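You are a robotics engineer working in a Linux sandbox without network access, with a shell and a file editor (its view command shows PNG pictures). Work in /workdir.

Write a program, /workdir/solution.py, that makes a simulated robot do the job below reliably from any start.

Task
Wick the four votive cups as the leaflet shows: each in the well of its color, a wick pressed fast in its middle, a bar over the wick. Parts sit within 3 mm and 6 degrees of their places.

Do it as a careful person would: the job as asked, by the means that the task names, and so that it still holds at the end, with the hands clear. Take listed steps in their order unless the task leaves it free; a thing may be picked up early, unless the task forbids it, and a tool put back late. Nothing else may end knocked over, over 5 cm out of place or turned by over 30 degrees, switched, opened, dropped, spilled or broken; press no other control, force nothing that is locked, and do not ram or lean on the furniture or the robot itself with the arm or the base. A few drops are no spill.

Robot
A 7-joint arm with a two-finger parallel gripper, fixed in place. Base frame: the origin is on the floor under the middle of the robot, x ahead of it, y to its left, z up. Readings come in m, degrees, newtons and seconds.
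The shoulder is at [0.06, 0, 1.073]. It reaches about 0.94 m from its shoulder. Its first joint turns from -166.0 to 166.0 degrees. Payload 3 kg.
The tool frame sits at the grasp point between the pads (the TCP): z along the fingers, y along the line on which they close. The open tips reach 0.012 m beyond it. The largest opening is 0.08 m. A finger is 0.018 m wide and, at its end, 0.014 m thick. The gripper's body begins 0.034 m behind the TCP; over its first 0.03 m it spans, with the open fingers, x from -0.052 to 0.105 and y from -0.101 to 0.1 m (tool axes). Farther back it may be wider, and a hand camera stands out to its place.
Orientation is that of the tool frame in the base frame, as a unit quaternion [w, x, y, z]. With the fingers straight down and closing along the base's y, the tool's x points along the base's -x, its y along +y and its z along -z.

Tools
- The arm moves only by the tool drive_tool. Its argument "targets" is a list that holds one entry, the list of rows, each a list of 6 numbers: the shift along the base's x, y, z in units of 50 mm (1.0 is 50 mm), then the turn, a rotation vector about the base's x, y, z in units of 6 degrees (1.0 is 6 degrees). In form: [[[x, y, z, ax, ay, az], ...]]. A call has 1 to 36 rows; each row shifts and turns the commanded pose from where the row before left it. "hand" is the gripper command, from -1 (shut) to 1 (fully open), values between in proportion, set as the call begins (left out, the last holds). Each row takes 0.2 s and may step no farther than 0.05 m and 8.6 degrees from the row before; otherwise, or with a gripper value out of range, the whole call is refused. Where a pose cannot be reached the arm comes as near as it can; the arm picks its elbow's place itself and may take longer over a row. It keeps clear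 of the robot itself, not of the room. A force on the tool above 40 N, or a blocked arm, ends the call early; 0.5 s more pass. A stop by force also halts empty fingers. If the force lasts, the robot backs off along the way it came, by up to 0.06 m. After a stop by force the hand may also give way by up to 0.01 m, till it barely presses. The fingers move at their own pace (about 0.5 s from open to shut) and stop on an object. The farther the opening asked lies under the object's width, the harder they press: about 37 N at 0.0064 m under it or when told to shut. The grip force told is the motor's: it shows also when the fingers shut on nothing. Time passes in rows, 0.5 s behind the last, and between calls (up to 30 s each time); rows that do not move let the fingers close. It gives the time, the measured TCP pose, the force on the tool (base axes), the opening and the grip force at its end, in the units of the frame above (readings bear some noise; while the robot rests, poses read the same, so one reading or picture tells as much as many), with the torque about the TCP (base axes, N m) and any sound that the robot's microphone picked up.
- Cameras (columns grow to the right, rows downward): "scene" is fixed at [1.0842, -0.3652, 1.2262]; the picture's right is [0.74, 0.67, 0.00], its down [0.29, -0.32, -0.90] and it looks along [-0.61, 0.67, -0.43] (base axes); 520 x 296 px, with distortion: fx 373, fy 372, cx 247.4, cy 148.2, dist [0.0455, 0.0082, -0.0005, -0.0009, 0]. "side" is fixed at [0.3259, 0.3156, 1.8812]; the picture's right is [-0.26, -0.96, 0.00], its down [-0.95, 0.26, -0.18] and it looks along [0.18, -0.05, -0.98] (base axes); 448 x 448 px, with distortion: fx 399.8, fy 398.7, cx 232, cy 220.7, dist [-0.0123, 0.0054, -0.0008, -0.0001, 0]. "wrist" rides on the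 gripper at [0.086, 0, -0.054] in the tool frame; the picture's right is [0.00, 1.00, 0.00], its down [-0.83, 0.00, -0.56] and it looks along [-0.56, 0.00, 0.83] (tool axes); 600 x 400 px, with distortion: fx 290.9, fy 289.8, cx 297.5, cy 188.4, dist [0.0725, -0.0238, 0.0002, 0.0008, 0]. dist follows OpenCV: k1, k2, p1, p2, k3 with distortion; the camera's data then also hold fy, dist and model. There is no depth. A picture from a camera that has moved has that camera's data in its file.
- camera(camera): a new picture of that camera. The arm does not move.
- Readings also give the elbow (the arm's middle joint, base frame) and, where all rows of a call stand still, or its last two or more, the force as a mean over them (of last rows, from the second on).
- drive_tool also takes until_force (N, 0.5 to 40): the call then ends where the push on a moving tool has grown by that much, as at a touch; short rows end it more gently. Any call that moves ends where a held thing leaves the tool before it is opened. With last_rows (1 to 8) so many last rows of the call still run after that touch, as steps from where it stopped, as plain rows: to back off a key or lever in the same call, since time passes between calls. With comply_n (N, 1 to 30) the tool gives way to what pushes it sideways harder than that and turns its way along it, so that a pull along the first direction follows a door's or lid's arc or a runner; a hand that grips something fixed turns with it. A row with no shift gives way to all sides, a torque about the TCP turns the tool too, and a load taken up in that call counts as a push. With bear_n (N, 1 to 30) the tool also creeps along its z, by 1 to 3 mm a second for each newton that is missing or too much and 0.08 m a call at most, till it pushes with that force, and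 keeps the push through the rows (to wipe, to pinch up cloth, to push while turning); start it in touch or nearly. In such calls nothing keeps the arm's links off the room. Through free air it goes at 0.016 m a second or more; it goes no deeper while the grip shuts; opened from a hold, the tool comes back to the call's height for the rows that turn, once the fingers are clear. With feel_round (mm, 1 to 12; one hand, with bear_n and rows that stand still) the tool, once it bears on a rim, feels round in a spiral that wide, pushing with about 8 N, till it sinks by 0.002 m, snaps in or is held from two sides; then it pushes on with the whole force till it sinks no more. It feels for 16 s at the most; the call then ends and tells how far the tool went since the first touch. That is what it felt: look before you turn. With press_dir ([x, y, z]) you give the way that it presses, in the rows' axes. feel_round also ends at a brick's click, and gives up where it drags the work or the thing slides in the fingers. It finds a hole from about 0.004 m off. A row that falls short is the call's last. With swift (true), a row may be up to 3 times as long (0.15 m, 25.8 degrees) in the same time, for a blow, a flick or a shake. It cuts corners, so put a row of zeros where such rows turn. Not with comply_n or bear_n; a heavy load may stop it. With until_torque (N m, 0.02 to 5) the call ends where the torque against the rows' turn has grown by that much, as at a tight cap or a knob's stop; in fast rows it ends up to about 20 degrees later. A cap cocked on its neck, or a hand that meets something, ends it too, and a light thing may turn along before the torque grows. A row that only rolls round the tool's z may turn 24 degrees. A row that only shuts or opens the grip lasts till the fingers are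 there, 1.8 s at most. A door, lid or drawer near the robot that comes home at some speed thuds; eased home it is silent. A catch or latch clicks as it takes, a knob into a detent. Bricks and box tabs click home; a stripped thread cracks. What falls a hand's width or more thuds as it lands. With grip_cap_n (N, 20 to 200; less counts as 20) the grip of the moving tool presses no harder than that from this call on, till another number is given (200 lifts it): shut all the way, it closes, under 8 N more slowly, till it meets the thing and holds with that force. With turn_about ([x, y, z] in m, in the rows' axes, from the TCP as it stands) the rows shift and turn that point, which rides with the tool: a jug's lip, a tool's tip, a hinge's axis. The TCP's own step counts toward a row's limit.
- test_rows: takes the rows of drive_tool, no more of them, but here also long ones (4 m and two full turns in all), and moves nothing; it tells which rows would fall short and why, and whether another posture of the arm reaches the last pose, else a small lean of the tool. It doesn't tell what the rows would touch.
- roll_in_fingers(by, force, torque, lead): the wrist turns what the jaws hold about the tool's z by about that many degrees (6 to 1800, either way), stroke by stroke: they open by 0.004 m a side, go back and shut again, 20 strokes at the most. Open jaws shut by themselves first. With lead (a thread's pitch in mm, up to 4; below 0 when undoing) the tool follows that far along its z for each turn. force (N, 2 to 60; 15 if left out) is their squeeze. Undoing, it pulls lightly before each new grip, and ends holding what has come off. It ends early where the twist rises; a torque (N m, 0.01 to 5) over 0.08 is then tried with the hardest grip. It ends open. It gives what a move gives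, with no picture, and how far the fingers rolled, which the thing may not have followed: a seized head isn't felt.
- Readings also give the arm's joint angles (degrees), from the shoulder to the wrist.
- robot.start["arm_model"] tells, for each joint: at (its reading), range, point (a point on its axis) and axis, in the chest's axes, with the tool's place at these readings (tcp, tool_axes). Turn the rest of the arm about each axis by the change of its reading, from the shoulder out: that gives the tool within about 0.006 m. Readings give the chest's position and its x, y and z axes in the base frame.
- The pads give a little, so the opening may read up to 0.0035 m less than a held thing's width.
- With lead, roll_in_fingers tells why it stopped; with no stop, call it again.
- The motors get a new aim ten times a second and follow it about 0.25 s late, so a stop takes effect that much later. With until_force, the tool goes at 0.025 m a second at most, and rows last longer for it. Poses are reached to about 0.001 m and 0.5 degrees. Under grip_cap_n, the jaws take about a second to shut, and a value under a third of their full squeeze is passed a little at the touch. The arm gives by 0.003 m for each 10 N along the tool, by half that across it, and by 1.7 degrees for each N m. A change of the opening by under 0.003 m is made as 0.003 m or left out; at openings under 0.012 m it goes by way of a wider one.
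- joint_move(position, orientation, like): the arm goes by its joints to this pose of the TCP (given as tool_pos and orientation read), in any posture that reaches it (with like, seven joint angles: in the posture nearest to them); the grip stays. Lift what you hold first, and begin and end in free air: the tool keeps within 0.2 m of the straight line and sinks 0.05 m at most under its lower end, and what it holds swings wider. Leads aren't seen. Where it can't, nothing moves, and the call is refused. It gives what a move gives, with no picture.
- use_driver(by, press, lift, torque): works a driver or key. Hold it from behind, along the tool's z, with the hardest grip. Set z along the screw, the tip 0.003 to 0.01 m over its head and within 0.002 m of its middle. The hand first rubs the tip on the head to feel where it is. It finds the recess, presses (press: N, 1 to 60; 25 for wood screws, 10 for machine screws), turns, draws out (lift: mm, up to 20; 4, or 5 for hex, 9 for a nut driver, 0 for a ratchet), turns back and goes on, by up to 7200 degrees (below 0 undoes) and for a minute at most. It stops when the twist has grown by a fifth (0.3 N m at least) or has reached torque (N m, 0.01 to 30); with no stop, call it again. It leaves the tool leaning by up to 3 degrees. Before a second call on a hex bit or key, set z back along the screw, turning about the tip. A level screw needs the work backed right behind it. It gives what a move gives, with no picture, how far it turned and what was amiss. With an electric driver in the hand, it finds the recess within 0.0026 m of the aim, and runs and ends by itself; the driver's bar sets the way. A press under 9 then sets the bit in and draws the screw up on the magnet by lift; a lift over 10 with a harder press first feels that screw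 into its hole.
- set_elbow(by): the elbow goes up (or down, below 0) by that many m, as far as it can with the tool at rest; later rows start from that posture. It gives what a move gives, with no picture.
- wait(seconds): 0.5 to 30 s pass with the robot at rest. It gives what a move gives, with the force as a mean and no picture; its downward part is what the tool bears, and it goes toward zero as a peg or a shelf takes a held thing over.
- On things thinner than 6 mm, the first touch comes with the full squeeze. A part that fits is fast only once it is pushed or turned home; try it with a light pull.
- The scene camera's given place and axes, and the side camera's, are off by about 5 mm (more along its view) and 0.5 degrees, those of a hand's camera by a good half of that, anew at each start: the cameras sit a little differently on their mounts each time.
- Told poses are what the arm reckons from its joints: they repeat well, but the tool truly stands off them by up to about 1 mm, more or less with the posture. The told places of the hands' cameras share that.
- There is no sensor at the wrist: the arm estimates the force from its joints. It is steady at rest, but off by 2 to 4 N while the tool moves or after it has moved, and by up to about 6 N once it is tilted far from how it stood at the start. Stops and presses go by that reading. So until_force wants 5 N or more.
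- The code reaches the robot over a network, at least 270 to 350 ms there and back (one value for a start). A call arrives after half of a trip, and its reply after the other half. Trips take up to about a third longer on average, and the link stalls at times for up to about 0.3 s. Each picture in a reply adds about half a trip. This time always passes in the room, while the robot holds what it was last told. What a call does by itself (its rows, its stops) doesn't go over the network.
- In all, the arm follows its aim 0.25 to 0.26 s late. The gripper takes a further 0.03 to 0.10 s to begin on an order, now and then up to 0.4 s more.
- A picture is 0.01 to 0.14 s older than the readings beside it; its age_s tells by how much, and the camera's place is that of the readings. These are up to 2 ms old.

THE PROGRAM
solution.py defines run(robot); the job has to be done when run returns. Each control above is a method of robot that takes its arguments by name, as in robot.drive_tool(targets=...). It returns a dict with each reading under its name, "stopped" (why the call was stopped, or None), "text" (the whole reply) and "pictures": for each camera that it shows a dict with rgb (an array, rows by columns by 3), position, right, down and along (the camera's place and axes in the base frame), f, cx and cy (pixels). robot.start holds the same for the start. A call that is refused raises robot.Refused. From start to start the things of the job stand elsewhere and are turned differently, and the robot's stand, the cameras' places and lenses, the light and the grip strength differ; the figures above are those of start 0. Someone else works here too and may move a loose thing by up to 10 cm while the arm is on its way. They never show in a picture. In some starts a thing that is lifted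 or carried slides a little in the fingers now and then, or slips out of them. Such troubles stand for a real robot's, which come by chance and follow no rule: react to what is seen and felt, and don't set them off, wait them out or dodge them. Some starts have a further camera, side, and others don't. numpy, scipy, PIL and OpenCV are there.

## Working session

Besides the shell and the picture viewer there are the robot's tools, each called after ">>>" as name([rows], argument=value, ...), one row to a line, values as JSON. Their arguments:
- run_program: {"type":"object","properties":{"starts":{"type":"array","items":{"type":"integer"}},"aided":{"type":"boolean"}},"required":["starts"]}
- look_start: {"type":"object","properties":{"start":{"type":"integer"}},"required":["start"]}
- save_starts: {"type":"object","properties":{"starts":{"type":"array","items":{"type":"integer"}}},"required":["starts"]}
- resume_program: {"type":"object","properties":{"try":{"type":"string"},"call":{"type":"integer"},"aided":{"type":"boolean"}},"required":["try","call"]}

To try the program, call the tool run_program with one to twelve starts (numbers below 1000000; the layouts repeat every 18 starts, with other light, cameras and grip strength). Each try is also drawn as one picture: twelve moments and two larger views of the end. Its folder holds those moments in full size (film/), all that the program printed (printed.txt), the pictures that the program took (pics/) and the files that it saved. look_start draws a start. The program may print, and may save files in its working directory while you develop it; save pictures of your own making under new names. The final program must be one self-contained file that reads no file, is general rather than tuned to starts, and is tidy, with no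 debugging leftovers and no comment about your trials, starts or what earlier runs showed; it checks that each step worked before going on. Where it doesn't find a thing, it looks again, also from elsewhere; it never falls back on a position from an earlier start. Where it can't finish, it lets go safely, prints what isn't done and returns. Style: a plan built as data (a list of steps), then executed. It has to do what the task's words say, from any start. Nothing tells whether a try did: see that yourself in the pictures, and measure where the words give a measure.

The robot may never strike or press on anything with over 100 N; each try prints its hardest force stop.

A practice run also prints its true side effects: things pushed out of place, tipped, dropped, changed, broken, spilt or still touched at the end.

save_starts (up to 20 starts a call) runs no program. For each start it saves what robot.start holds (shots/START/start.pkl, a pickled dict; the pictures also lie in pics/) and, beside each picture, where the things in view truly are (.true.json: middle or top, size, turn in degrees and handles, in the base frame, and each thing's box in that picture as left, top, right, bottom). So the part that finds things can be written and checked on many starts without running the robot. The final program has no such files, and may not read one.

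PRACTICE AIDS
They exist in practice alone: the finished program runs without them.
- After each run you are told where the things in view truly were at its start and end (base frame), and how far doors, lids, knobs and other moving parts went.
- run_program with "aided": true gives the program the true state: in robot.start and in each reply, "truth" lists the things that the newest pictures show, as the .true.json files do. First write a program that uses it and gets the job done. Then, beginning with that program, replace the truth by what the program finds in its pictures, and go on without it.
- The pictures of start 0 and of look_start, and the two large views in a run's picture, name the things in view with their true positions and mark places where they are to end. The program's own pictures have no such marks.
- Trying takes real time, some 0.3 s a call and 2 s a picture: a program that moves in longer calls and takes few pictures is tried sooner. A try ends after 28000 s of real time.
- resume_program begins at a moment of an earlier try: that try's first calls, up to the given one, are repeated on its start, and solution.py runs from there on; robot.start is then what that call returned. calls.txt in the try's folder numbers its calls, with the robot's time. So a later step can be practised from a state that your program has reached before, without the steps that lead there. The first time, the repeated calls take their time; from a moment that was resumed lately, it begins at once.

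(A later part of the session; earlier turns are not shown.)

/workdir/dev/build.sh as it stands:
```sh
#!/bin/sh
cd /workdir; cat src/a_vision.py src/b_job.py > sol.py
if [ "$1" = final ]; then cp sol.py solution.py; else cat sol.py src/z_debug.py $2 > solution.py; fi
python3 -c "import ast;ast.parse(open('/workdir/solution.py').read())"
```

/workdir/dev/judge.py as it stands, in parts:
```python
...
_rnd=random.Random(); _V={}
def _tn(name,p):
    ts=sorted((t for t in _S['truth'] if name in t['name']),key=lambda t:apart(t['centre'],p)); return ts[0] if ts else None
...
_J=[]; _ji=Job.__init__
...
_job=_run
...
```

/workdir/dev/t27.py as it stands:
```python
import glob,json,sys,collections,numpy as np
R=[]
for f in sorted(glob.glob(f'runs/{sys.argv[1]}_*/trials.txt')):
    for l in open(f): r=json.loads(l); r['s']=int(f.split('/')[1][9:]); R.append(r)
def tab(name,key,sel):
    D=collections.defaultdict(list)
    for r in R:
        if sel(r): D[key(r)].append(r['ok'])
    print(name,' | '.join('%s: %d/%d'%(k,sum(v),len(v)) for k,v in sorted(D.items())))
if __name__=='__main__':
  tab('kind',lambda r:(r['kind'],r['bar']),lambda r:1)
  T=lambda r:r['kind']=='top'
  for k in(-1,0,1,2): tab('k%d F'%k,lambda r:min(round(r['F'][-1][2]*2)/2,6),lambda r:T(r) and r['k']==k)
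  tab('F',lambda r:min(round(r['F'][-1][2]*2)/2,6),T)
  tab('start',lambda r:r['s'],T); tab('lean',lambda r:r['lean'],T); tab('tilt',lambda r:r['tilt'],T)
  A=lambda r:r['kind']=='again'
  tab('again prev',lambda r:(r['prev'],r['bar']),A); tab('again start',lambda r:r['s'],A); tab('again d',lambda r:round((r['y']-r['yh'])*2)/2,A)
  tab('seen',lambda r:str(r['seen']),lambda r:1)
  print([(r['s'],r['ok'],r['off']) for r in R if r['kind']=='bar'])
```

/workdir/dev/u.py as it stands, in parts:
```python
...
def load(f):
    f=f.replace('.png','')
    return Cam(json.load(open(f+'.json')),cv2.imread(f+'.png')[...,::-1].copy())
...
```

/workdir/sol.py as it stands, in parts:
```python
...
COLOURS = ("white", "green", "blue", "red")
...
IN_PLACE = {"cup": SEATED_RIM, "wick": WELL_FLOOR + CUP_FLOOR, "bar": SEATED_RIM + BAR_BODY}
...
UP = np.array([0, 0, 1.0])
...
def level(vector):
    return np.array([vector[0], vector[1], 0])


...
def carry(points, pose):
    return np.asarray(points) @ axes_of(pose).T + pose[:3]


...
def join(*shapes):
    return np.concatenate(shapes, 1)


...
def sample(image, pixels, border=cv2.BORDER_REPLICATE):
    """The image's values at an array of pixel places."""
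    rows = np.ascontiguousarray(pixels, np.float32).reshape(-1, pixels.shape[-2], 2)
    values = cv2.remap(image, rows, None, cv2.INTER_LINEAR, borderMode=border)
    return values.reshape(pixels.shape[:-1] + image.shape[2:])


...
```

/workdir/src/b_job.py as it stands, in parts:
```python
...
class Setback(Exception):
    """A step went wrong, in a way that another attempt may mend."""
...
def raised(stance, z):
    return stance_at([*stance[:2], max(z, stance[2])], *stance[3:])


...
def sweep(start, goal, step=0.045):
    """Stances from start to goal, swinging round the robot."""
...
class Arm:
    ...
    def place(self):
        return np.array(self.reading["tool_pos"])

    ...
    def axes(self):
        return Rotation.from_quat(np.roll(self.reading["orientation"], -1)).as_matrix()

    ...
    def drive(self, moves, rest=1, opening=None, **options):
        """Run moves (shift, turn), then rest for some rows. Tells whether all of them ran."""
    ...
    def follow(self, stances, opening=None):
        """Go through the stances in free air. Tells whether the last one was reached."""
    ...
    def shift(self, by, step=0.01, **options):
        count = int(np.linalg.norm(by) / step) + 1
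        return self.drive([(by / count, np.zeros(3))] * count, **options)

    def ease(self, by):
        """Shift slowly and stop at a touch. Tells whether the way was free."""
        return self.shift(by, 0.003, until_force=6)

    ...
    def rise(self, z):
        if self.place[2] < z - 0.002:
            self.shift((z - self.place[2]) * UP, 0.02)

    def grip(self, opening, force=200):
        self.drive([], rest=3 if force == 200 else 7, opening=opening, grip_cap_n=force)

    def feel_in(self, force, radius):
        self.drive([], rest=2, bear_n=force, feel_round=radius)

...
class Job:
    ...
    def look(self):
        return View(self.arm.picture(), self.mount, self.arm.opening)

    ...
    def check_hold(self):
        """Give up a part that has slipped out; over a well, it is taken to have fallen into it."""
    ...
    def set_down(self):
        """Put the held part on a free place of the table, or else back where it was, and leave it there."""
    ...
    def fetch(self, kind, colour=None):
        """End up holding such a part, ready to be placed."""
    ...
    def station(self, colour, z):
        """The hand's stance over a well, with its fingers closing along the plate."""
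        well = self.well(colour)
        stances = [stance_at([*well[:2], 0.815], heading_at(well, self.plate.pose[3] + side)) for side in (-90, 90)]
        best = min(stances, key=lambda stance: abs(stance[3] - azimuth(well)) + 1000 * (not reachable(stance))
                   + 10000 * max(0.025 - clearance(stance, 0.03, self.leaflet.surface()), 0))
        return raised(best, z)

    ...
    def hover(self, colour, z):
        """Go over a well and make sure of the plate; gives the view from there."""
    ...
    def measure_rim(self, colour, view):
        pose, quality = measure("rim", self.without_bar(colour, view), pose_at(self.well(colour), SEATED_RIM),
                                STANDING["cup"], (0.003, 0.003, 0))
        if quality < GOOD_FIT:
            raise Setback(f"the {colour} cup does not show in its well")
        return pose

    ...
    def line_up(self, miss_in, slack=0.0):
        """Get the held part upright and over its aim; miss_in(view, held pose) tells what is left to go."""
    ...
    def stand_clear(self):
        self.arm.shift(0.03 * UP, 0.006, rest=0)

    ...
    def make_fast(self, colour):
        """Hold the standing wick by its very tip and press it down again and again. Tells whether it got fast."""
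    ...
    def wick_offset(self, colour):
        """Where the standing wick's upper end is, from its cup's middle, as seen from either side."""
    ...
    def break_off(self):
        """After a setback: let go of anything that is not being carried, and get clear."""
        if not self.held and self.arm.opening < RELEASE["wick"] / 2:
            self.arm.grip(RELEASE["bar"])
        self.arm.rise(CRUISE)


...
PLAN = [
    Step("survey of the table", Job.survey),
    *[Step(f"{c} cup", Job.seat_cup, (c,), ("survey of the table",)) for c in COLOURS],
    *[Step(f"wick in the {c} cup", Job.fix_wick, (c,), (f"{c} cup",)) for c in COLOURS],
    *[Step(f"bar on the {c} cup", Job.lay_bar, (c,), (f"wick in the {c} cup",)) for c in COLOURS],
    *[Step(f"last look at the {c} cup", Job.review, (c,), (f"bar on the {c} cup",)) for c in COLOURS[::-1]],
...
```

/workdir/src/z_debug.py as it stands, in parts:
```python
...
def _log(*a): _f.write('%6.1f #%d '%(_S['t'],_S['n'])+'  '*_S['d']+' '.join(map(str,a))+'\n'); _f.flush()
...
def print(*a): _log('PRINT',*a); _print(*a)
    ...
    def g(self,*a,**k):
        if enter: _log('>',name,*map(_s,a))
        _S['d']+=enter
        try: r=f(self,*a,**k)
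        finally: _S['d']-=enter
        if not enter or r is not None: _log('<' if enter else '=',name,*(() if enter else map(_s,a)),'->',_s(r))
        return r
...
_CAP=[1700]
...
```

```bash
cd /workdir && cat > dev/t32.py <<'E'
import pickle,numpy as np
rows=pickle.load(open('/tmp/rows.pkl','rb')); g=lambda k:np.array([r[k] for r in rows],float); y=g('ok')
F={'ex':g('mx')-g('dx'),'ey':g('my')-g('dy'),'e':np.hypot(g('mx')-g('dx'),g('my')-g('dy')),'off':np.hypot(g('ox'),g('oy')),'barx-rimx':g('ox')-g('mx')+g('dx'),'bary':g('oy')-g('my')+g('dy'),'bz+rz':g('bz')+g('rz'),'zrel':g('dz')+g('bz')}
for k,x in F.items():
    o=np.argsort(x); q=np.array_split(o,5)
    print('%10s mean %6.2f sd %5.2f corr %5.2f abs %5.2f '%(k,x.mean(),x.std(),np.corrcoef(x,y)[0,1],np.corrcoef(np.abs(x-np.median(x)),y)[0,1]),' '.join('%5.2f:%3.0f%%'%(x[i].mean(),100*y[i].mean()) for i in q))
import collections
for key in ('c','s'):
    D=collections.defaultdict(list)
    for r in rows: D[r[key]].append(r)
    print(' | '.join('%s %d/%d bz%.1f'%(k,sum(r['ok'] for r in v),len(v),np.mean([r['bz'] for r in v])) for k,v in D.items()))
E
python3 dev/t32.py; ls runs/051_start154 runs/051_start154/pics | head -30; grep -n "def \|lattice" dev/t27.py dev/exp12.py | head -30
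```

```text
        ex mean   0.07 sd  0.40 corr  0.06 abs -0.12  -0.47: 44% -0.14: 56%  0.09: 72%  0.26: 50%  0.63: 59%
        ey mean  -0.03 sd  0.33 corr  0.20 abs  0.12  -0.45: 50% -0.23: 28% -0.06: 67%  0.15: 72%  0.48: 65%
         e mean   0.46 sd  0.24 corr -0.04 abs  0.07   0.17: 72%  0.31: 50%  0.43: 44%  0.59: 50%  0.84: 65%
       off mean   0.51 sd  0.29 corr  0.03 abs  0.07   0.16: 56%  0.31: 56%  0.51: 56%  0.63: 56%  0.97: 59%
 barx-rimx mean  -0.01 sd  0.60 corr -0.18 abs -0.03  -0.89: 67% -0.33: 61%  0.07: 56%  0.37: 50%  0.79: 47%
      bary mean   0.07 sd  0.46 corr -0.15 abs  0.00  -0.51: 67% -0.24: 67%  0.06: 44%  0.31: 56%  0.76: 47%
     bz+rz mean   5.51 sd  0.68 corr -0.34 abs -0.20   4.61: 72%  5.11: 67%  5.51: 67%  5.90: 61%  6.50: 12%
      zrel mean  47.10 sd  0.67 corr -0.07 abs  0.14  46.15: 72% 46.75: 56% 47.16: 39% 47.47: 50% 48.05: 65%
white 9/22 bz5.6 | green 16/24 bz5.2 | blue 12/22 bz5.4 | red 13/21 bz5.2
142 3/4 bz6.1 | 143 3/4 bz4.8 | 144 2/4 bz4.4 | 145 2/4 bz5.5 | 146 1/2 bz6.0 | 147 1/2 bz5.1 | 148 1/4 bz5.4 | 149 3/4 bz5.2 | 150 0/3 bz6.0 | 151 4/4 bz5.4 | 152 2/4 bz5.2 | 153 3/4 bz4.8 | 154 2/4 bz5.6 | 155 4/4 bz4.8 | 156 1/4 bz5.8 | 157 1/3 bz5.1 | 158 0/3 bz6.1 | 159 2/4 bz5.4 | 160 2/4 bz5.6 | 161 4/4 bz5.5 | 162 2/4 bz4.9 | 163 3/4 bz5.7 | 164 2/4 bz5.2 | 165 2/4 bz5.5
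runs/051_start154:
aim.json
calls.txt
film
film.png
log.json
mount.json
out.txt
pics
printed.txt
solution.py
trials.txt

runs/051_start154/pics:
000_scene.json
000_scene.png
000_side.json
000_side.png
000_wrist.json
000_wrist.png
002_wrist.json
002_wrist.png
005_wrist.json
005_wrist.png
007_wrist.json
007_wrist.png
010_wrist.json
010_wrist.png
012_wrist.json
012_wrist.png
dev/t27.py:5:def tab(name,key,sel):
dev/exp12.py:6:def _tn(name,p):
dev/exp12.py:8:def servo(j,a,miss_in):
dev/exp12.py:14:def setup(robot,c):
dev/exp12.py:26:def aim(j,a,c):
dev/exp12.py:29:def rod_y(j,a,w):
dev/exp12.py:33:def top(j,a,w,target,k,lean):
dev/exp12.py:42:def check(j,a,c,w,jit,back,crush=False):
dev/exp12.py:59:def put_bar(j,a,c):
dev/exp12.py:63:def _run(robot):
dev/exp12.py:65:    def note(**k): out.write(_json.dumps(dict(k,bar='bar' in j.placed[c],t=_S['t']))+'\n'); out.flush()
```

```bash
cd /workdir && python3 - <<'E'
import json
log={e['n']:e for e in json.load(open('runs/051_start154/log.json'))}
for t in log[310]['truth']: print(t)
print({k:v for k,v in log[310].items() if k!='truth'})
E
cat > dev/t33.py <<'E'
import pickle,json,numpy as np
from scipy.spatial.transform import Rotation as R
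rows=pickle.load(open('/tmp/rows.pkl','rb')); C={}
for r in rows:
    log=C.setdefault(r['d'],{e['n']:e for e in json.load(open(r['d']+'/log.json'))}) if r['d'] not in C else C[r['d']]
    for tag,n in (('l',r['n']),('s',r['ns'])):
        e=log[n]; A=R.from_quat(np.roll(e['orientation'],-1)).as_matrix(); p=np.array(e['tool_pos'])
        f=lambda k:min((t for t in e['truth'] if k in t['name']),key=lambda t:np.linalg.norm(np.subtract(t['centre'],p)[:2]))
        b,w,c=f('bar'),f('wick'),f('cup'); d=np.subtract(b['centre'],w['centre'])@A*1000; dc=np.subtract(b['centre'],c['centre'])@A*1000
        r[tag+'x'],r[tag+'y']=d[:2]; r[tag+'cx'],r[tag+'cy']=dc[:2]; r[tag+'z']=(b['centre'][2]-c['centre'][2])*1000; r[tag+'bz']=(p[2]-b['foot_top_z'][1])*1000; r[tag+'wt']=w['tilt']; r[tag+'bt']=b['tilt']; r[tag+'wz']=w['foot_top_z'][1]*1000; r[tag+'ct']=c['tilt']
g=lambda k:np.array([r[k] for r in rows],float); y=g('ok')
F={k:g(k) for k in 'lx ly sx sy scx scy sz lbz sbz lwt swt sbt swz sct'.split()}; F['errx']=g('lx')+g('mx'); F['erry']=g('ly')+g('my'); F['bzerr']=g('bz')-g('lbz')
for k,x in F.items():
    o=np.argsort(x+np.random.rand(len(x))*1e-6); q=np.array_split(o,4)
    print('%10s mean %6.2f sd %5.2f corr %5.2f corr_bz %5.2f '%(k,x.mean(),x.std(),np.corrcoef(x,y)[0,1],np.corrcoef(x,g('bz'))[0,1]),' '.join('%5.2f:%3.0f%%'%(x[i].mean(),100*y[i].mean()) for i in q))
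pickle.dump(rows,open('/tmp/rows2.pkl','wb'))
E
python3 dev/t33.py 2>&1 | grep -v Warn
```

```text
{'name': 'pouring plate', 'centre': [0.378, 0.42, 0.75], 'size': [0.35, 0.11, 0.02], 'yaw': -124.0, 'tilt': 0, 'foot_top_z': [0.74, 0.76]}
{'name': 'white votive cup', 'centre': [0.46, 0.521, 0.778], 'size': [0.056, 0.056, 0.052], 'yaw': -153.0, 'tilt': 0, 'foot_top_z': [0.752, 0.804]}
{'name': 'votive wick', 'centre': [0.46, 0.52, 0.796], 'size': [0.02, 0.02, 0.075], 'yaw': -34.0, 'tilt': 0, 'foot_top_z': [0.758, 0.833]}
{'name': 'centering bar', 'centre': [0.595, 0.359, 0.747], 'size': [0.074, 0.016, 0.014], 'yaw': 33.0, 'tilt': 0, 'foot_top_z': [0.74, 0.754]}
{'name': 'green votive cup', 'centre': [0.412, 0.449, 0.778], 'size': [0.056, 0.056, 0.052], 'yaw': 98.0, 'tilt': 0, 'foot_top_z': [0.752, 0.804]}
{'name': 'votive wick', 'centre': [0.412, 0.449, 0.796], 'size': [0.02, 0.02, 0.075], 'yaw': -94.0, 'tilt': 0, 'foot_top_z': [0.758, 0.833]}
{'name': 'centering bar', 'centre': [0.65, 0.314, 0.747], 'size': [0.074, 0.016, 0.014], 'yaw': 119.0, 'tilt': 0, 'foot_top_z': [0.74, 0.754]}
{'name': 'blue votive cup', 'centre': [0.364, 0.378, 0.778], 'size': [0.056, 0.056, 0.052], 'yaw': 45.0, 'tilt': 0, 'foot_top_z': [0.752, 0.804]}
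{'name': 'votive wick', 'centre': [0.364, 0.378, 0.795], 'size': [0.02, 0.02, 0.075], 'yaw': -91.0, 'tilt': 0, 'foot_top_z': [0.758, 0.833]}
{'name': 'centering bar', 'centre': [0.603, 0.178, 0.747], 'size': [0.074, 0.016, 0.014], 'yaw': -58.0, 'tilt': 0, 'foot_top_z': [0.74, 0.754]}
{'name': 'red votive cup', 'centre': [0.316, 0.305, 0.778], 'size': [0.056, 0.056, 0.052], 'yaw': -107.0, 'tilt': 0, 'foot_top_z': [0.752, 0.804]}
{'name': 'votive wick', 'centre': [0.316, 0.305, 0.795], 'size': [0.02, 0.02, 0.075], 'yaw': -151.0, 'tilt': 0, 'foot_top_z': [0.758, 0.833]}
{'name': 'centering bar', 'centre': [0.459, 0.521, 0.848], 'size': [0.074, 0.016, 0.014], 'yaw': 146.0, 'tilt': 1, 'foot_top_z': [0.841, 0.856]}
{'name': 'leaflet', 'centre': [0.609, 0.673, 0.873], 'size': [0.42, 0.193, 0.265], 'yaw': -42.0, 'tilt': 0, 'foot_top_z': [0.74, 1.005]}
{'tag': 'x', 'n': 310, 'time_s': 514.0, 'tool_pos': [0.4597, 0.5206, 0.861], 'orientation': [0.0, 0.291, 0.957, -0.002], 'opening': 0.0157, 'joint angles': [55.0, 33.9, -2.8, 102.6, 2.1, 43.8, 85.0]}
  c /= stddev[:, None]
  c /= stddev[None, :]
        lx mean   0.18 sd  0.66 corr -0.18 corr_bz  0.24  -0.57: 57% -0.02: 59%  0.29: 68%  1.05: 41%
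        ly mean  -0.00 sd  0.51 corr -0.02 corr_bz  0.00  -0.61: 57% -0.10: 68%  0.07: 50%  0.66: 50%
        sx mean   0.09 sd  0.58 corr -0.08 corr_bz  0.06  -0.54: 43% -0.03: 64%  0.03: 82%  0.93: 36%
        sy mean  -0.02 sd  0.50 corr -0.07 corr_bz -0.07  -0.63: 52% -0.04: 64%  0.01: 64%  0.59: 45%
       scx mean   0.10 sd  0.69 corr -0.09 corr_bz  0.23  -0.79: 61% -0.05: 55%  0.26: 55%  1.02: 55%
       scy mean  -0.01 sd  0.57 corr -0.05 corr_bz -0.07  -0.73: 52% -0.10: 64%  0.09: 64%  0.75: 45%
        sz mean  28.71 sd  0.64 corr  0.06 corr_bz  0.06  28.00: 57% 28.45: 59% 29.00: 36% 29.41: 73%
       lbz mean   5.41 sd  0.65 corr -0.22 corr_bz  0.77   4.63: 61%  5.20: 64%  5.62: 59%  6.21: 41%
       sbz mean   5.34 sd  0.65 corr -0.24 corr_bz  0.72   4.60: 78%  5.13: 45%  5.53: 59%  6.13: 41%
       lwt mean   0.00 sd  0.00 corr   nan corr_bz   nan   0.00: 52%  0.00: 50%  0.00: 73%  0.00: 50%
       swt mean   0.02 sd  0.15 corr -0.02 corr_bz  0.07   0.00: 70%  0.00: 64%  0.00: 36%  0.09: 55%
       sbt mean   0.46 sd  0.65 corr -0.07 corr_bz  0.26   0.00: 61%  0.00: 68%  0.50: 55%  1.36: 41%
       swz mean 833.00 sd  0.00 corr   nan corr_bz   nan  833.00: 48% 833.00: 59% 833.00: 68% 833.00: 50%
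       sct mean   0.01 sd  0.11 corr  0.09 corr_bz -0.03   0.00: 65%  0.00: 36%  0.00: 73%  0.05: 50%
      errx mean   0.26 sd  0.60 corr -0.24 corr_bz  0.34  -0.46: 65%  0.06: 64%  0.40: 64%  1.09: 32%
      erry mean   0.03 sd  0.36 corr -0.01 corr_bz  0.06  -0.42: 52% -0.10: 73%  0.14: 45%  0.50: 55%
     bzerr mean  -0.04 sd  0.43 corr -0.15 corr_bz  0.34  -0.62: 61% -0.16: 73%  0.16: 55%  0.47: 36%
```

```bash
cd /workdir && cat > dev/t34.py <<'E'
import glob,json,numpy as np
W={True:[],False:[]}; N=[]
for d in sorted(glob.glob('runs/05[01]_*')):
    A={int(a[0]):a for a in json.load(open(d+'/aim.json'))}; post=False
    for l in open(d+'/out.txt'):
        if 'JOB END' in l: post=True
        if ' PULL ' in l:
            r=json.loads(l.split(' PULL ')[1]); n=int(l.split('#')[1].split()[0])
            if r['seen']:
                b=max(k for k in A if k<=n); a=min(k for k in A if k>n); W[post].append(A[a][-1]-A[b][-1])
for k,v in W.items(): print('bar' if k else 'no bar',len(v),np.mean(v),np.std(v),np.round(v[:12],1))
E
python3 dev/t34.py; sed -n 1,200p dev/exp10.py | cut -c1-260
```

```text
bar 5 1.08 0.040000000000000015 [1.1 1.1 1.1 1.  1.1]
no bar 90 0.8866666666666668 0.3627671429443411 [0.9 0.9 0.9 1.  0.1 0.9 1.  1.  0.9 0.9 1.1 1. ]


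# ---- bench: ways of pressing, judged by tipping
def _tn(name,p):
    ts=sorted((t for t in _S['truth'] if name in t['name']),key=lambda t:apart(t['centre'],p)); return ts[0] if ts else None
Z3=np.zeros(3)
def setup(robot,c='green'):
    j=Job(robot); a=j.arm; j.survey()
    for _ in range(3):
        try: j.seat_cup(c); break
        except Setback as e: print(e); j.break_off()
    j.fetch('wick'); j.hover(c,0.89)
    wick=j.line_up(lambda view,wick:j.measure_rim(c,view)[:3]-wick[:3],0.0012)
    a.shift((IN_PLACE['wick']+0.016-wick[2])*UP,0.01); a.ease(-0.013*UP); j.let_go(c)
    return j,a,level(j.well(c))
def tipping(j,a,c,w,tilt=46):
    a.drive([(w+0.83*UP-a.place,Z3)],rest=2,opening=0.072); a.shift(w+0.802*UP-a.place,0.01); a.grip(0)
    s0=a.stance; s1=raised(s0,0.90); az=azimuth(s0); s2=stance_at(around(0.55,az,0.95),s0[3],-tilt if abs(wrap(s0[3]-az))<100 else tilt)
    way=sweep(s0,raised(s0,0.82),0.006)+sweep(raised(s0,0.82),s1,0.03)+sweep(s1,s2); a.follow(way); j.look()
    cu=_tn(c,a.place); wk=_tn('wick',a.place); ok=abs(cu['tilt']-wk['tilt'])<4
    if a.opening<0.04: raise Setback('lost')
    a.follow(sweep(s2,s1)+sweep(s1,raised(s0,0.818),0.02)); a.shift(level(s0[:3]-a.place)); a.ease((s0[2]-0.001-a.place[2])*UP)
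    if a.place[2]>s0[2]+0.003: a.feel_in(10,4)
    a.grip(0.066); a.shift(w+0.825*UP-a.place,0.01); 
    return ok,cu['tilt'],wk['tilt']
def rearm(j,a,w):
    a.grip(0.02); a.shift(w+0.825*UP-a.place,0.01); a.grip(0)
    if a.opening<0.0012: raise Setback('no wick')
    a.drive([(np.array(x),Z3) for x in([0.003,0,0],[-0.006,0,0],[0.003,0,0],UP*0.01,UP*0.012)]); a.shift(w+0.828*UP-a.place,0.005); a.grip(0.016)
def top(j,a,w):
    side=0.007*unit(a.stance[3]+90)
    a.shift(w+0.853*UP-a.place,0.01); a.drive([(side,Z3)],rest=3,opening=0); a.shift(w+side+0.8475*UP-a.place,0.002,rest=2); f0=a.reading['force'][2]; F=[]
    for _ in range(14):
        a.shift(-0.0005*UP,0.0003,rest=2); F.append(round(a.reading['force'][2]-f0,1))
        if F[-1]>2.0: break
    a.shift(0.008*UP,0.004); a.grip(0.016); return F
UPPER=line([0,0,0.045],[0,0,0.072],20)
def rod_y(j,a,w):
    v=j.look(); y=v.tool_axes[:,1]; p0=w+0.758*UP
    s,q=fit(lambda s:[(v,posed(UPPER,np.r_[p0+s[0]*y,0,0,0]),WICK_WIDTH)],np.zeros(1),[0.003],(8,6,4,2,1.5))
    return float((p0+s[0]*y+0.066*UP-v.tool)@y),q
def trial(j,a,c,w,m):
    if m[0]=='R':
        F=top(j,a,w); a.shift(w+0.003*unit(a.stance[3]+90)+0.835*UP-a.place,0.006); a.grip(0); a.grip(0.016); F2=top(j,a,w) if m[1] else []
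        return [F[-1],F2[-1:]],*tipping(j,a,c,w)
    F=top(j,a,w); a.shift(w+m[2]*UP-a.place,0.006); Y=[]
    for _ in range(5):
        y,q=rod_y(j,a,w); Y.append(round(y*1000,2))
        if abs(y-m[1])<0.0002: break
        a.shift((y-m[1])*level(a.axes[:,1]))
    f0=np.array(a.reading['force']); a.drive([],rest=7 if m[3]<100 else 3,opening=0,grip_cap_n=m[3]); f1=np.array(a.reading['force']); st=a.reading['stopped']
    a.shift(0.0035*UP); yh,_=rod_y(j,a,w); cu=_tn(c,w); ok=cu['foot_top_z'][0]>0.7528
    a.drive([],rest=3,opening=0.016,grip_cap_n=200)
    return [Y[-1],F,Y,round(yh*1000,2),np.round(f1-f0,1).tolist(),bool(st)],ok
MODES=[('G',0,0.828,200),('G',0,0.828,20),('G',0,0.840,20),('G',0.0008,0.828,20),('R',1),('G',0,0.840,200)]
def _run(robot):
    j,a,w=setup(robot); out=open('trials.txt','w')
    for i in range(19):
        m=MODES[i%len(MODES)] if i<18 else ('R',0); rearm(j,a,w); out.write(_json.dumps([m,trial(j,a,'green',w,m)],default=lambda x:bool(x))+'\n'); out.flush()
def run(robot):
    R=_R(robot)
    try: _run(R)
    except Exception: _log(_tb.format_exc()); _print(_tb.format_exc()[-100:])
    _json.dump(np.array(_A).tolist(),open('aim.json','w'))
```

```bash
cd /workdir && cat > dev/t34.py <<'E'
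import glob,json,numpy as np,pickle
rows={(r['d'],r['c']):r for r in pickle.load(open('/tmp/rows2.pkl','rb'))}; X=[]
for d in sorted(glob.glob('runs/05[01]_*')):
    A={int(a[0]):a for a in json.load(open(d+'/aim.json'))}; post=False; last={}
    for l in open(d+'/out.txt'):
        if 'JOB END' in l: break
        if ' PULL ' in l:
            r=json.loads(l.split(' PULL ')[1]); n=int(l.split('#')[1].split()[0])
            if r['seen']:
                b=max(k for k in A if k<=n); a=min(k for k in A if k>n); last[r['c']]=(round(A[a][-1]-A[b][-1],1),r['z'],r['F'],r['depth'])
    for c,v in last.items():
        if (d,c) in rows:
            r=rows[d,c]; b=max(k for k in A if k<=r['ns']); a=min(k for k in A if k>r['ns']); X.append((v,r['ok'],round(A[a][-1]-A[b][-1],1),r['s'],c))
import collections
for name,key in (('rel',lambda x:x[0][0]),('z',lambda x:x[0][1]),('barrel',lambda x:x[2]),('depth',lambda x:x[0][3]),('F',lambda x:round(x[0][2][-2]))):
    D=collections.defaultdict(list)
    for x in X: D[key(x)].append(x[1])
    print(name,' | '.join('%s: %d/%d'%(k,sum(v),len(v)) for k,v in sorted(D.items())))
E
python3 dev/t34.py
```

```text
rel -1.7: 0/1 | 0.1: 1/2 | 0.2: 1/1 | 0.3: 1/1 | 0.4: 0/1 | 0.5: 1/2 | 0.6: 1/1 | 0.7: 1/3 | 0.8: 4/9 | 0.9: 12/24 | 1.0: 16/29 | 1.1: 5/6 | 1.2: 2/2 | 1.4: 0/1 | 1.5: 3/3
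z 0.754: 2/2 | 0.755: 26/44 | 0.756: 20/39 | 0.757: 0/1
barrel -2.2: 0/1 | -1.8: 1/1 | -1.1: 0/1 | -0.9: 1/1 | -0.7: 1/1 | -0.6: 1/1 | -0.5: 1/1 | -0.4: 2/4 | -0.3: 3/4 | -0.2: 1/2 | -0.1: 2/4 | 0.0: 6/11 | 0.1: 19/33 | 0.2: 9/16 | 0.3: 1/2 | 0.5: 0/1 | 0.6: 0/1 | 0.9: 0/1
depth 1: 44/79 | 2: 4/7
F 1: 1/5 | 2: 36/68 | 3: 10/12 | 4: 1/1
```

```bash
cd /workdir && cat >> dev/t34.py <<'E'
for x in sorted(X,key=lambda x:sum(x[0][2][1:-1])): print('%.1f'%sum(x[0][2][1:-1]),'OK' if x[1] else '--',end=' | ')
print()
for x in sorted(X,key=lambda x:x[0][2][-2]): print('%.1f'%x[0][2][-2],'OK' if x[1] else '--',end=' | ')
E
python3 dev/t34.py | tail -2; sed -n 1,100p dev/exp12.py | cut -c1-240
```

```text
1.1 -- | 1.2 -- | 1.2 -- | 1.3 -- | 1.4 -- | 1.4 -- | 1.5 -- | 1.5 OK | 1.7 -- | 1.7 OK | 1.8 OK | 1.8 OK | 1.8 -- | 1.9 -- | 1.9 -- | 2.0 -- | 2.0 -- | 2.0 OK | 2.0 OK | 2.0 OK | 2.0 -- | 2.0 OK | 2.0 -- | 2.1 OK | 2.1 -- | 2.2 OK | 2.3 OK | 2.3 OK | 2.3 OK | 2.3 -- | 2.3 OK | 2.3 -- | 2.4 OK | 2.4 -- | 2.4 -- | 2.4 OK | 2.5 OK | 2.5 -- | 2.5 OK | 2.5 OK | 2.6 OK | 2.6 OK | 2.6 -- | 2.6 OK | 2.6 OK | 2.6 OK | 2.6 OK | 2.7 -- | 2.7 OK | 2.7 -- | 2.7 -- | 2.8 OK | 2.8 OK | 2.8 -- | 3.0 OK | 3.0 OK | 3.0 OK | 3.0 OK | 3.1 -- | 3.1 -- | 3.1 -- | 3.1 -- | 3.1 -- | 3.1 OK | 3.1 OK | 3.2 -- | 3.2 OK | 3.2 OK | 3.4 OK | 3.4 OK | 3.4 OK | 3.4 OK | 3.4 OK | 3.6 OK | 3.6 -- | 3.8 -- | 3.9 OK | 4.1 -- | 4.4 OK | 4.7 OK | 4.7 OK | 4.9 OK | 4.9 -- | 5.0 -- | 5.0 OK | 6.6 -- | 
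1.4 OK | 1.4 -- | 1.4 -- | 1.4 -- | 1.4 -- | 1.5 -- | 1.5 -- | 1.5 -- | 1.5 -- | 1.5 OK | 1.6 OK | 1.6 OK | 1.6 OK | 1.7 OK | 1.7 OK | 1.7 OK | 1.8 -- | 1.8 OK | 1.8 OK | 1.8 -- | 1.8 OK | 1.8 OK | 1.8 OK | 1.8 -- | 1.8 OK | 1.8 OK | 1.9 OK | 1.9 -- | 1.9 OK | 1.9 -- | 1.9 OK | 1.9 -- | 1.9 -- | 2.0 OK | 2.0 -- | 2.0 OK | 2.0 OK | 2.0 OK | 2.1 -- | 2.1 -- | 2.1 OK | 2.1 OK | 2.1 -- | 2.1 OK | 2.1 -- | 2.1 -- | 2.2 OK | 2.2 OK | 2.2 -- | 2.2 -- | 2.2 -- | 2.2 -- | 2.3 -- | 2.3 -- | 2.3 -- | 2.3 -- | 2.3 OK | 2.3 OK | 2.3 -- | 2.4 OK | 2.4 -- | 2.4 OK | 2.4 OK | 2.4 OK | 2.4 -- | 2.4 OK | 2.5 -- | 2.5 OK | 2.5 -- | 2.5 -- | 2.5 -- | 2.5 OK | 2.5 OK | 2.6 OK | 2.6 OK | 2.6 -- | 2.6 OK | 2.6 -- | 2.6 OK | 2.7 OK | 2.7 OK | 2.7 OK | 2.7 OK | 2.8 OK | 3.3 OK | 3.8 OK | 

# ---- bench: top presses and repeated pull checks
import random
Z3=np.zeros(3)
def _tn(name,p):
    ts=sorted((t for t in _S['truth'] if name in t['name']),key=lambda t:apart(t['centre'],p)); return ts[0] if ts else None
def servo(j,a,miss_in):
    for tol in(0.4,0.5,0.6,0.7,0.8,1.0):
        v=j.look(); pose=j.measure_held(v); miss=level(miss_in(v.without(carry(SURFACES[j.held.kind],pose)),pose))
        if np.linalg.norm(miss)<tol/1000: break
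        a.shift(miss*(0.8 if np.linalg.norm(miss)<0.0015 else 1),0.004)
    _log('servo',tol,np.round(miss*1000,2)); return pose
def setup(robot,c):
    j=Job(robot); a=j.arm; j.survey()
    for _ in range(3):
        try: j.seat_cup(c); break
        except Setback as e: print(e); j.break_off()
    for _ in range(3):
        try:
            j.fetch('wick'); j.bring(c,0.89)
            wick=servo(j,a,lambda view,wick:j.measure_rim(c,view)[:3]-wick[:3])
            a.shift((IN_PLACE['wick']+0.016-wick[2])*UP,0.01); a.ease(-0.014*UP); j.let_go(c); j.stand_clear(); break
        except Setback as e: print(e); j.break_off()
    return j,a
def aim(j,a,c):
    j.hover(c,0.885); off=j.wick_offset(c); a.shift(j.station(c,0.86)[:3]-a.place,0.02,opening=0.016)
    _log('OFFSET',np.round(off*1000,2)); return level(j.measure_rim(c,j.look())[:3]+off)
def rod_y(j,a,w):
    v=j.look(); y=v.tool_axes[:,1]; p0=w+0.758*UP; R=line([0,0,0.058],[0,0,0.069],14)
    s,q=fit(lambda s:[(v.unmasked(),posed(R,np.r_[p0+s[0]*y,0,0,0]),WICK_WIDTH)],np.zeros(1),[0.003],(8,6,4,2,1.5))
    return float((p0+s[0]*y+0.066*UP-v.tool)@y),q,v
def top(j,a,w,target,k,lean):
    side=level(a.axes[:,1]); roll=lean*level(a.axes[:,0]); tw=k*unit(azimuth(w)+90)
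    if a.place[2]<0.848: a.shift((0.85-a.place[2])*UP,0.005,rest=0)
    a.drive([(w+0.015*side+0.85*UP-a.place,roll-3*tw),(-0.002*UP,Z3)],rest=2); f0=np.array(a.reading['force']); F=[]; n=0
    for n in range(1,9):
        a.drive([(-0.001*UP,tw)],rest=2); F.append(np.round((a.reading['force']-f0)@turn([0,0,azimuth(w)]),1).tolist())
        if F[-1][2]>=target: break
    z=a.place[2]; a.drive([(0.001*UP,-tw)]*3+[(0.003*UP,(n-6)*-tw-roll)],rest=0)
    return F,round(z,4)
def check(j,a,c,w,jit,back,crush=False):
    if apart(a.place,w)>0.004: a.shift(level(w-a.place),0.008,rest=0)
    a.shift(w+0.840*UP-a.place if apart(a.place,w)>0.002 or a.place[2]>0.845 else (0.840-a.place[2])*UP,0.005)
    y,q,v=rod_y(j,a,w)
    if abs(y-jit)>0.0005 and q>0.4: a.shift((y-jit)*level(a.axes[:,1])); y,q,v=rod_y(j,a,w)
    t0=_tn('wick',w); c0=_tn(c,w); a.grip(0,20); op=a.opening
    if crush: a.shift(-0.005*UP,0.002,rest=2); a.shift(0.005*UP,0.005,rest=0)
    a.drive([(0.003*UP,Z3)],rest=2); yh,qh,v2=rod_y(j,a,w); cu=_tn(c,w); ok=cu['foot_top_z'][0]>0.7528
    try: b=j.without_bar(c,v); seen=has_risen(j.measure_rim(c,b),b,j.without_bar(c,v2))
    except Setback: seen=None
    if not ok:
        miss=(level(j.measure_rim(c,v2)[:3]-a.place)@a.axes[:,1])-yh
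        if abs(miss)>0.0006: a.shift(miss*level(a.axes[:,1]))
        back=2
    if back: a.drive([(-0.001*UP,Z3)]*back,rest=2)
    a.drive([],rest=3,opening=0.016,grip_cap_n=200)
    return dict(ok=bool(ok),seen=seen,y=round(y*1000,2),yh=round(yh*1000,2),q=[round(q,2),round(qh,2)],back=back,op=op,tilt=t0['tilt'],off=np.round(np.subtract(t0['centre'],c0['centre'])[:2]*1000).tolist())
def put_bar(j,a,c):
    j.fetch('bar'); j.bring(c,0.885); off=j.wick_offset(c); a.shift(j.station(c,0.872)[:3]-a.place,0.02,rest=0); a.shift(-0.011*UP,0.006); j.check_hold()
    bar=servo(j,a,lambda view,bar:j.measure_rim(c,view)[:3]+off-carry([0,0,-0.007],bar))
    a.ease((IN_PLACE['bar']-bar[2]+0.001)*UP); j.let_go(c); j.stand_clear(); _log('OFFSET',np.round(off*1000,2))
def _run(robot):
    rnd=random.Random(int(sum(robot.start['joint angles'])*1000)+int(robot.start['pictures']['wrist']['rgb'].sum())); c=rnd.choice(COLOURS); j,a=setup(robot,c); out=open('trials.txt','w'); w=aim(j,a,c)
    def note(**k): out.write(_json.dumps(dict(k,bar='bar' in j.placed[c],t=_S['t']))+'\n'); out.flush()
    fast=False; reps=0; t0=_S['t']
    while _S['t']<t0+900:
        if fast and _S['t']>t0+330 and 'bar' not in j.placed[c]:
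            j.stand_clear()
            for _ in range(3):
                try: put_bar(j,a,c); break
                except Setback as e: print(e); j.break_off()
            w=aim(j,a,c); r=check(j,a,c,w,0,rnd.choice([0,2,3])); note(kind='bar',**r); reps=0
        elif not fast:
            target=rnd.choice([0.8,1.5,1.5,2.2,3,4.5]); k=rnd.choice([0,0,1,1,-1,2]); lean=rnd.choice([-2,-1,0,1,2]); F,z=top(j,a,w,target,k,lean)
            r=check(j,a,c,w,0,rnd.choice([0,2,3])); note(kind='top',k=k,F=F,z=z,lean=lean,**r); reps=0
        elif reps<3:
            prev=r['back']; r=check(j,a,c,w,rnd.choice([0,0,0.0008,-0.0008]),rnd.choice([0,2,3])); note(kind='again',prev=prev,**r); reps+=1
        else:
            r=check(j,a,c,w,0,0,True); note(kind='crush',**r)
        fast=r['ok']
```

```bash
cd /workdir
cat > dev/exp13.py <<'E'


# ---- bench: which stage of bar laying breaks the bond (needs dev/judge.py before it)
VARY=False; Z3=np.zeros(3)
def tipping(j,a,c,tilt=46):
    j.hover(c,0.885); w=level(j.measure_rim(c,j.look()))
    a.shift(w+0.85*UP-a.place,0.02,opening=0.072); a.shift(w+0.803*UP-a.place,0.01); a.grip(0)
    s0=a.stance; s1=raised(s0,0.93); x=a.axes[:,0]
    a.follow(sweep(s0,raised(s0,0.82),0.006)+sweep(raised(s0,0.82),s1,0.03)); a.drive([(Z3,tilt*x/8)]*8,rest=3); j.look()
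    cu=_tn(c,a.place); wk=_tn('wick',a.place); ok=abs(cu['tilt']-wk['tilt'])<3
    if a.opening<0.04: raise Setback('lost')
    a.drive([(Z3,-tilt*x/8)]*8); a.follow([s1]+sweep(s1,raised(s0,0.818),0.02)); a.shift(level(s0[:3]-a.place)); a.ease((s0[2]-0.001-a.place[2])*UP)
    if a.place[2]>s0[2]+0.003: a.feel_in(10,4)
    a.grip(0.066); j.stand_clear(); a.rise(0.885)
    return bool(ok),cu['tilt'],wk['tilt']
def dip(j,a,c,above,dx):
    j.hover(c,0.885); offset=j.wick_offset(c); a.shift(j.station(c,0.872)[:3]-a.place,0.02,rest=0); a.shift(-0.011*UP,0.006); j.check_hold(); M=[]
    def miss_in(view,bar): M.append(j.measure_rim(c,view)[:3]+offset-carry([0,0,-0.005],bar)); return M[-1]+dx*level(a.axes[:,0])
    bar=j.line_up(miss_in); p0=a.place; A=a.axes; seated=a.place[2]+IN_PLACE['bar']-bar[2]
    a.ease((seated+above-a.place[2])*UP); j.look(); p1=a.place; n=_S['n']; b=_tn('bar',p1); w=_tn('wick',p1)
    a.shift((p0[2]-a.place[2])*UP,0.003); p2=a.place; a.rise(0.885); r=lambda v:np.round(v@A*1000,2).tolist()
    return dict(miss=r(M[-1]),drift=r(p1-p0),back=r(p2-p0),off=r(offset),held=r(bar[:3]-p0),true=r(np.subtract(b['centre'],w['centre'])),n=n)
_plan=list(PLAN); _CAP[0]=1900
def _run(robot):
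    PLAN[:]=_plan[:9]; _job(robot); j=_J[0]; a=j.arm; out=open('trials.txt','w'); _log('JOB END'); cs=[c for c in COLOURS if c in j.pressed]; state={c:True for c in cs}; fresh={c:True for c in cs}
    for batch in range(3):
        for c in cs:
            if not state[c]:
                try: state[c]=fresh[c]=any(j.make_fast(c) for _ in range(2))
                except Setback as e: print(e); j.break_off()
        todo={c:m for c,m in zip(cs,_rnd.sample(['none','through','seat',_rnd.choice(['none','through','seat'])],4)) if state[c]}; info={}
        try:
            j.fetch('bar')
            for c,m in todo.items():
                if m!='none': dx=_rnd.choice([0,0,0.0005,-0.0005]); info[c]=dict(dip(j,a,c,0.008 if m=='through' else 0.001,dx),dx=dx)
            j.set_down()
        except Setback as e: print(e); j.break_off(); return
        for c,m in todo.items():
            try: r=tipping(j,a,c)
            except Setback as e: print(e); j.break_off(); return
            out.write(_json.dumps(dict(c=c,m=m,ok=r[0],T=r[1:],fresh=fresh[c],**info.get(c,{})))+'\n'); out.flush(); state[c]=r[0]; fresh[c]=False
E
sh dev/build.sh x "dev/judge.py dev/exp13.py"
```

```text
(no output)
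```

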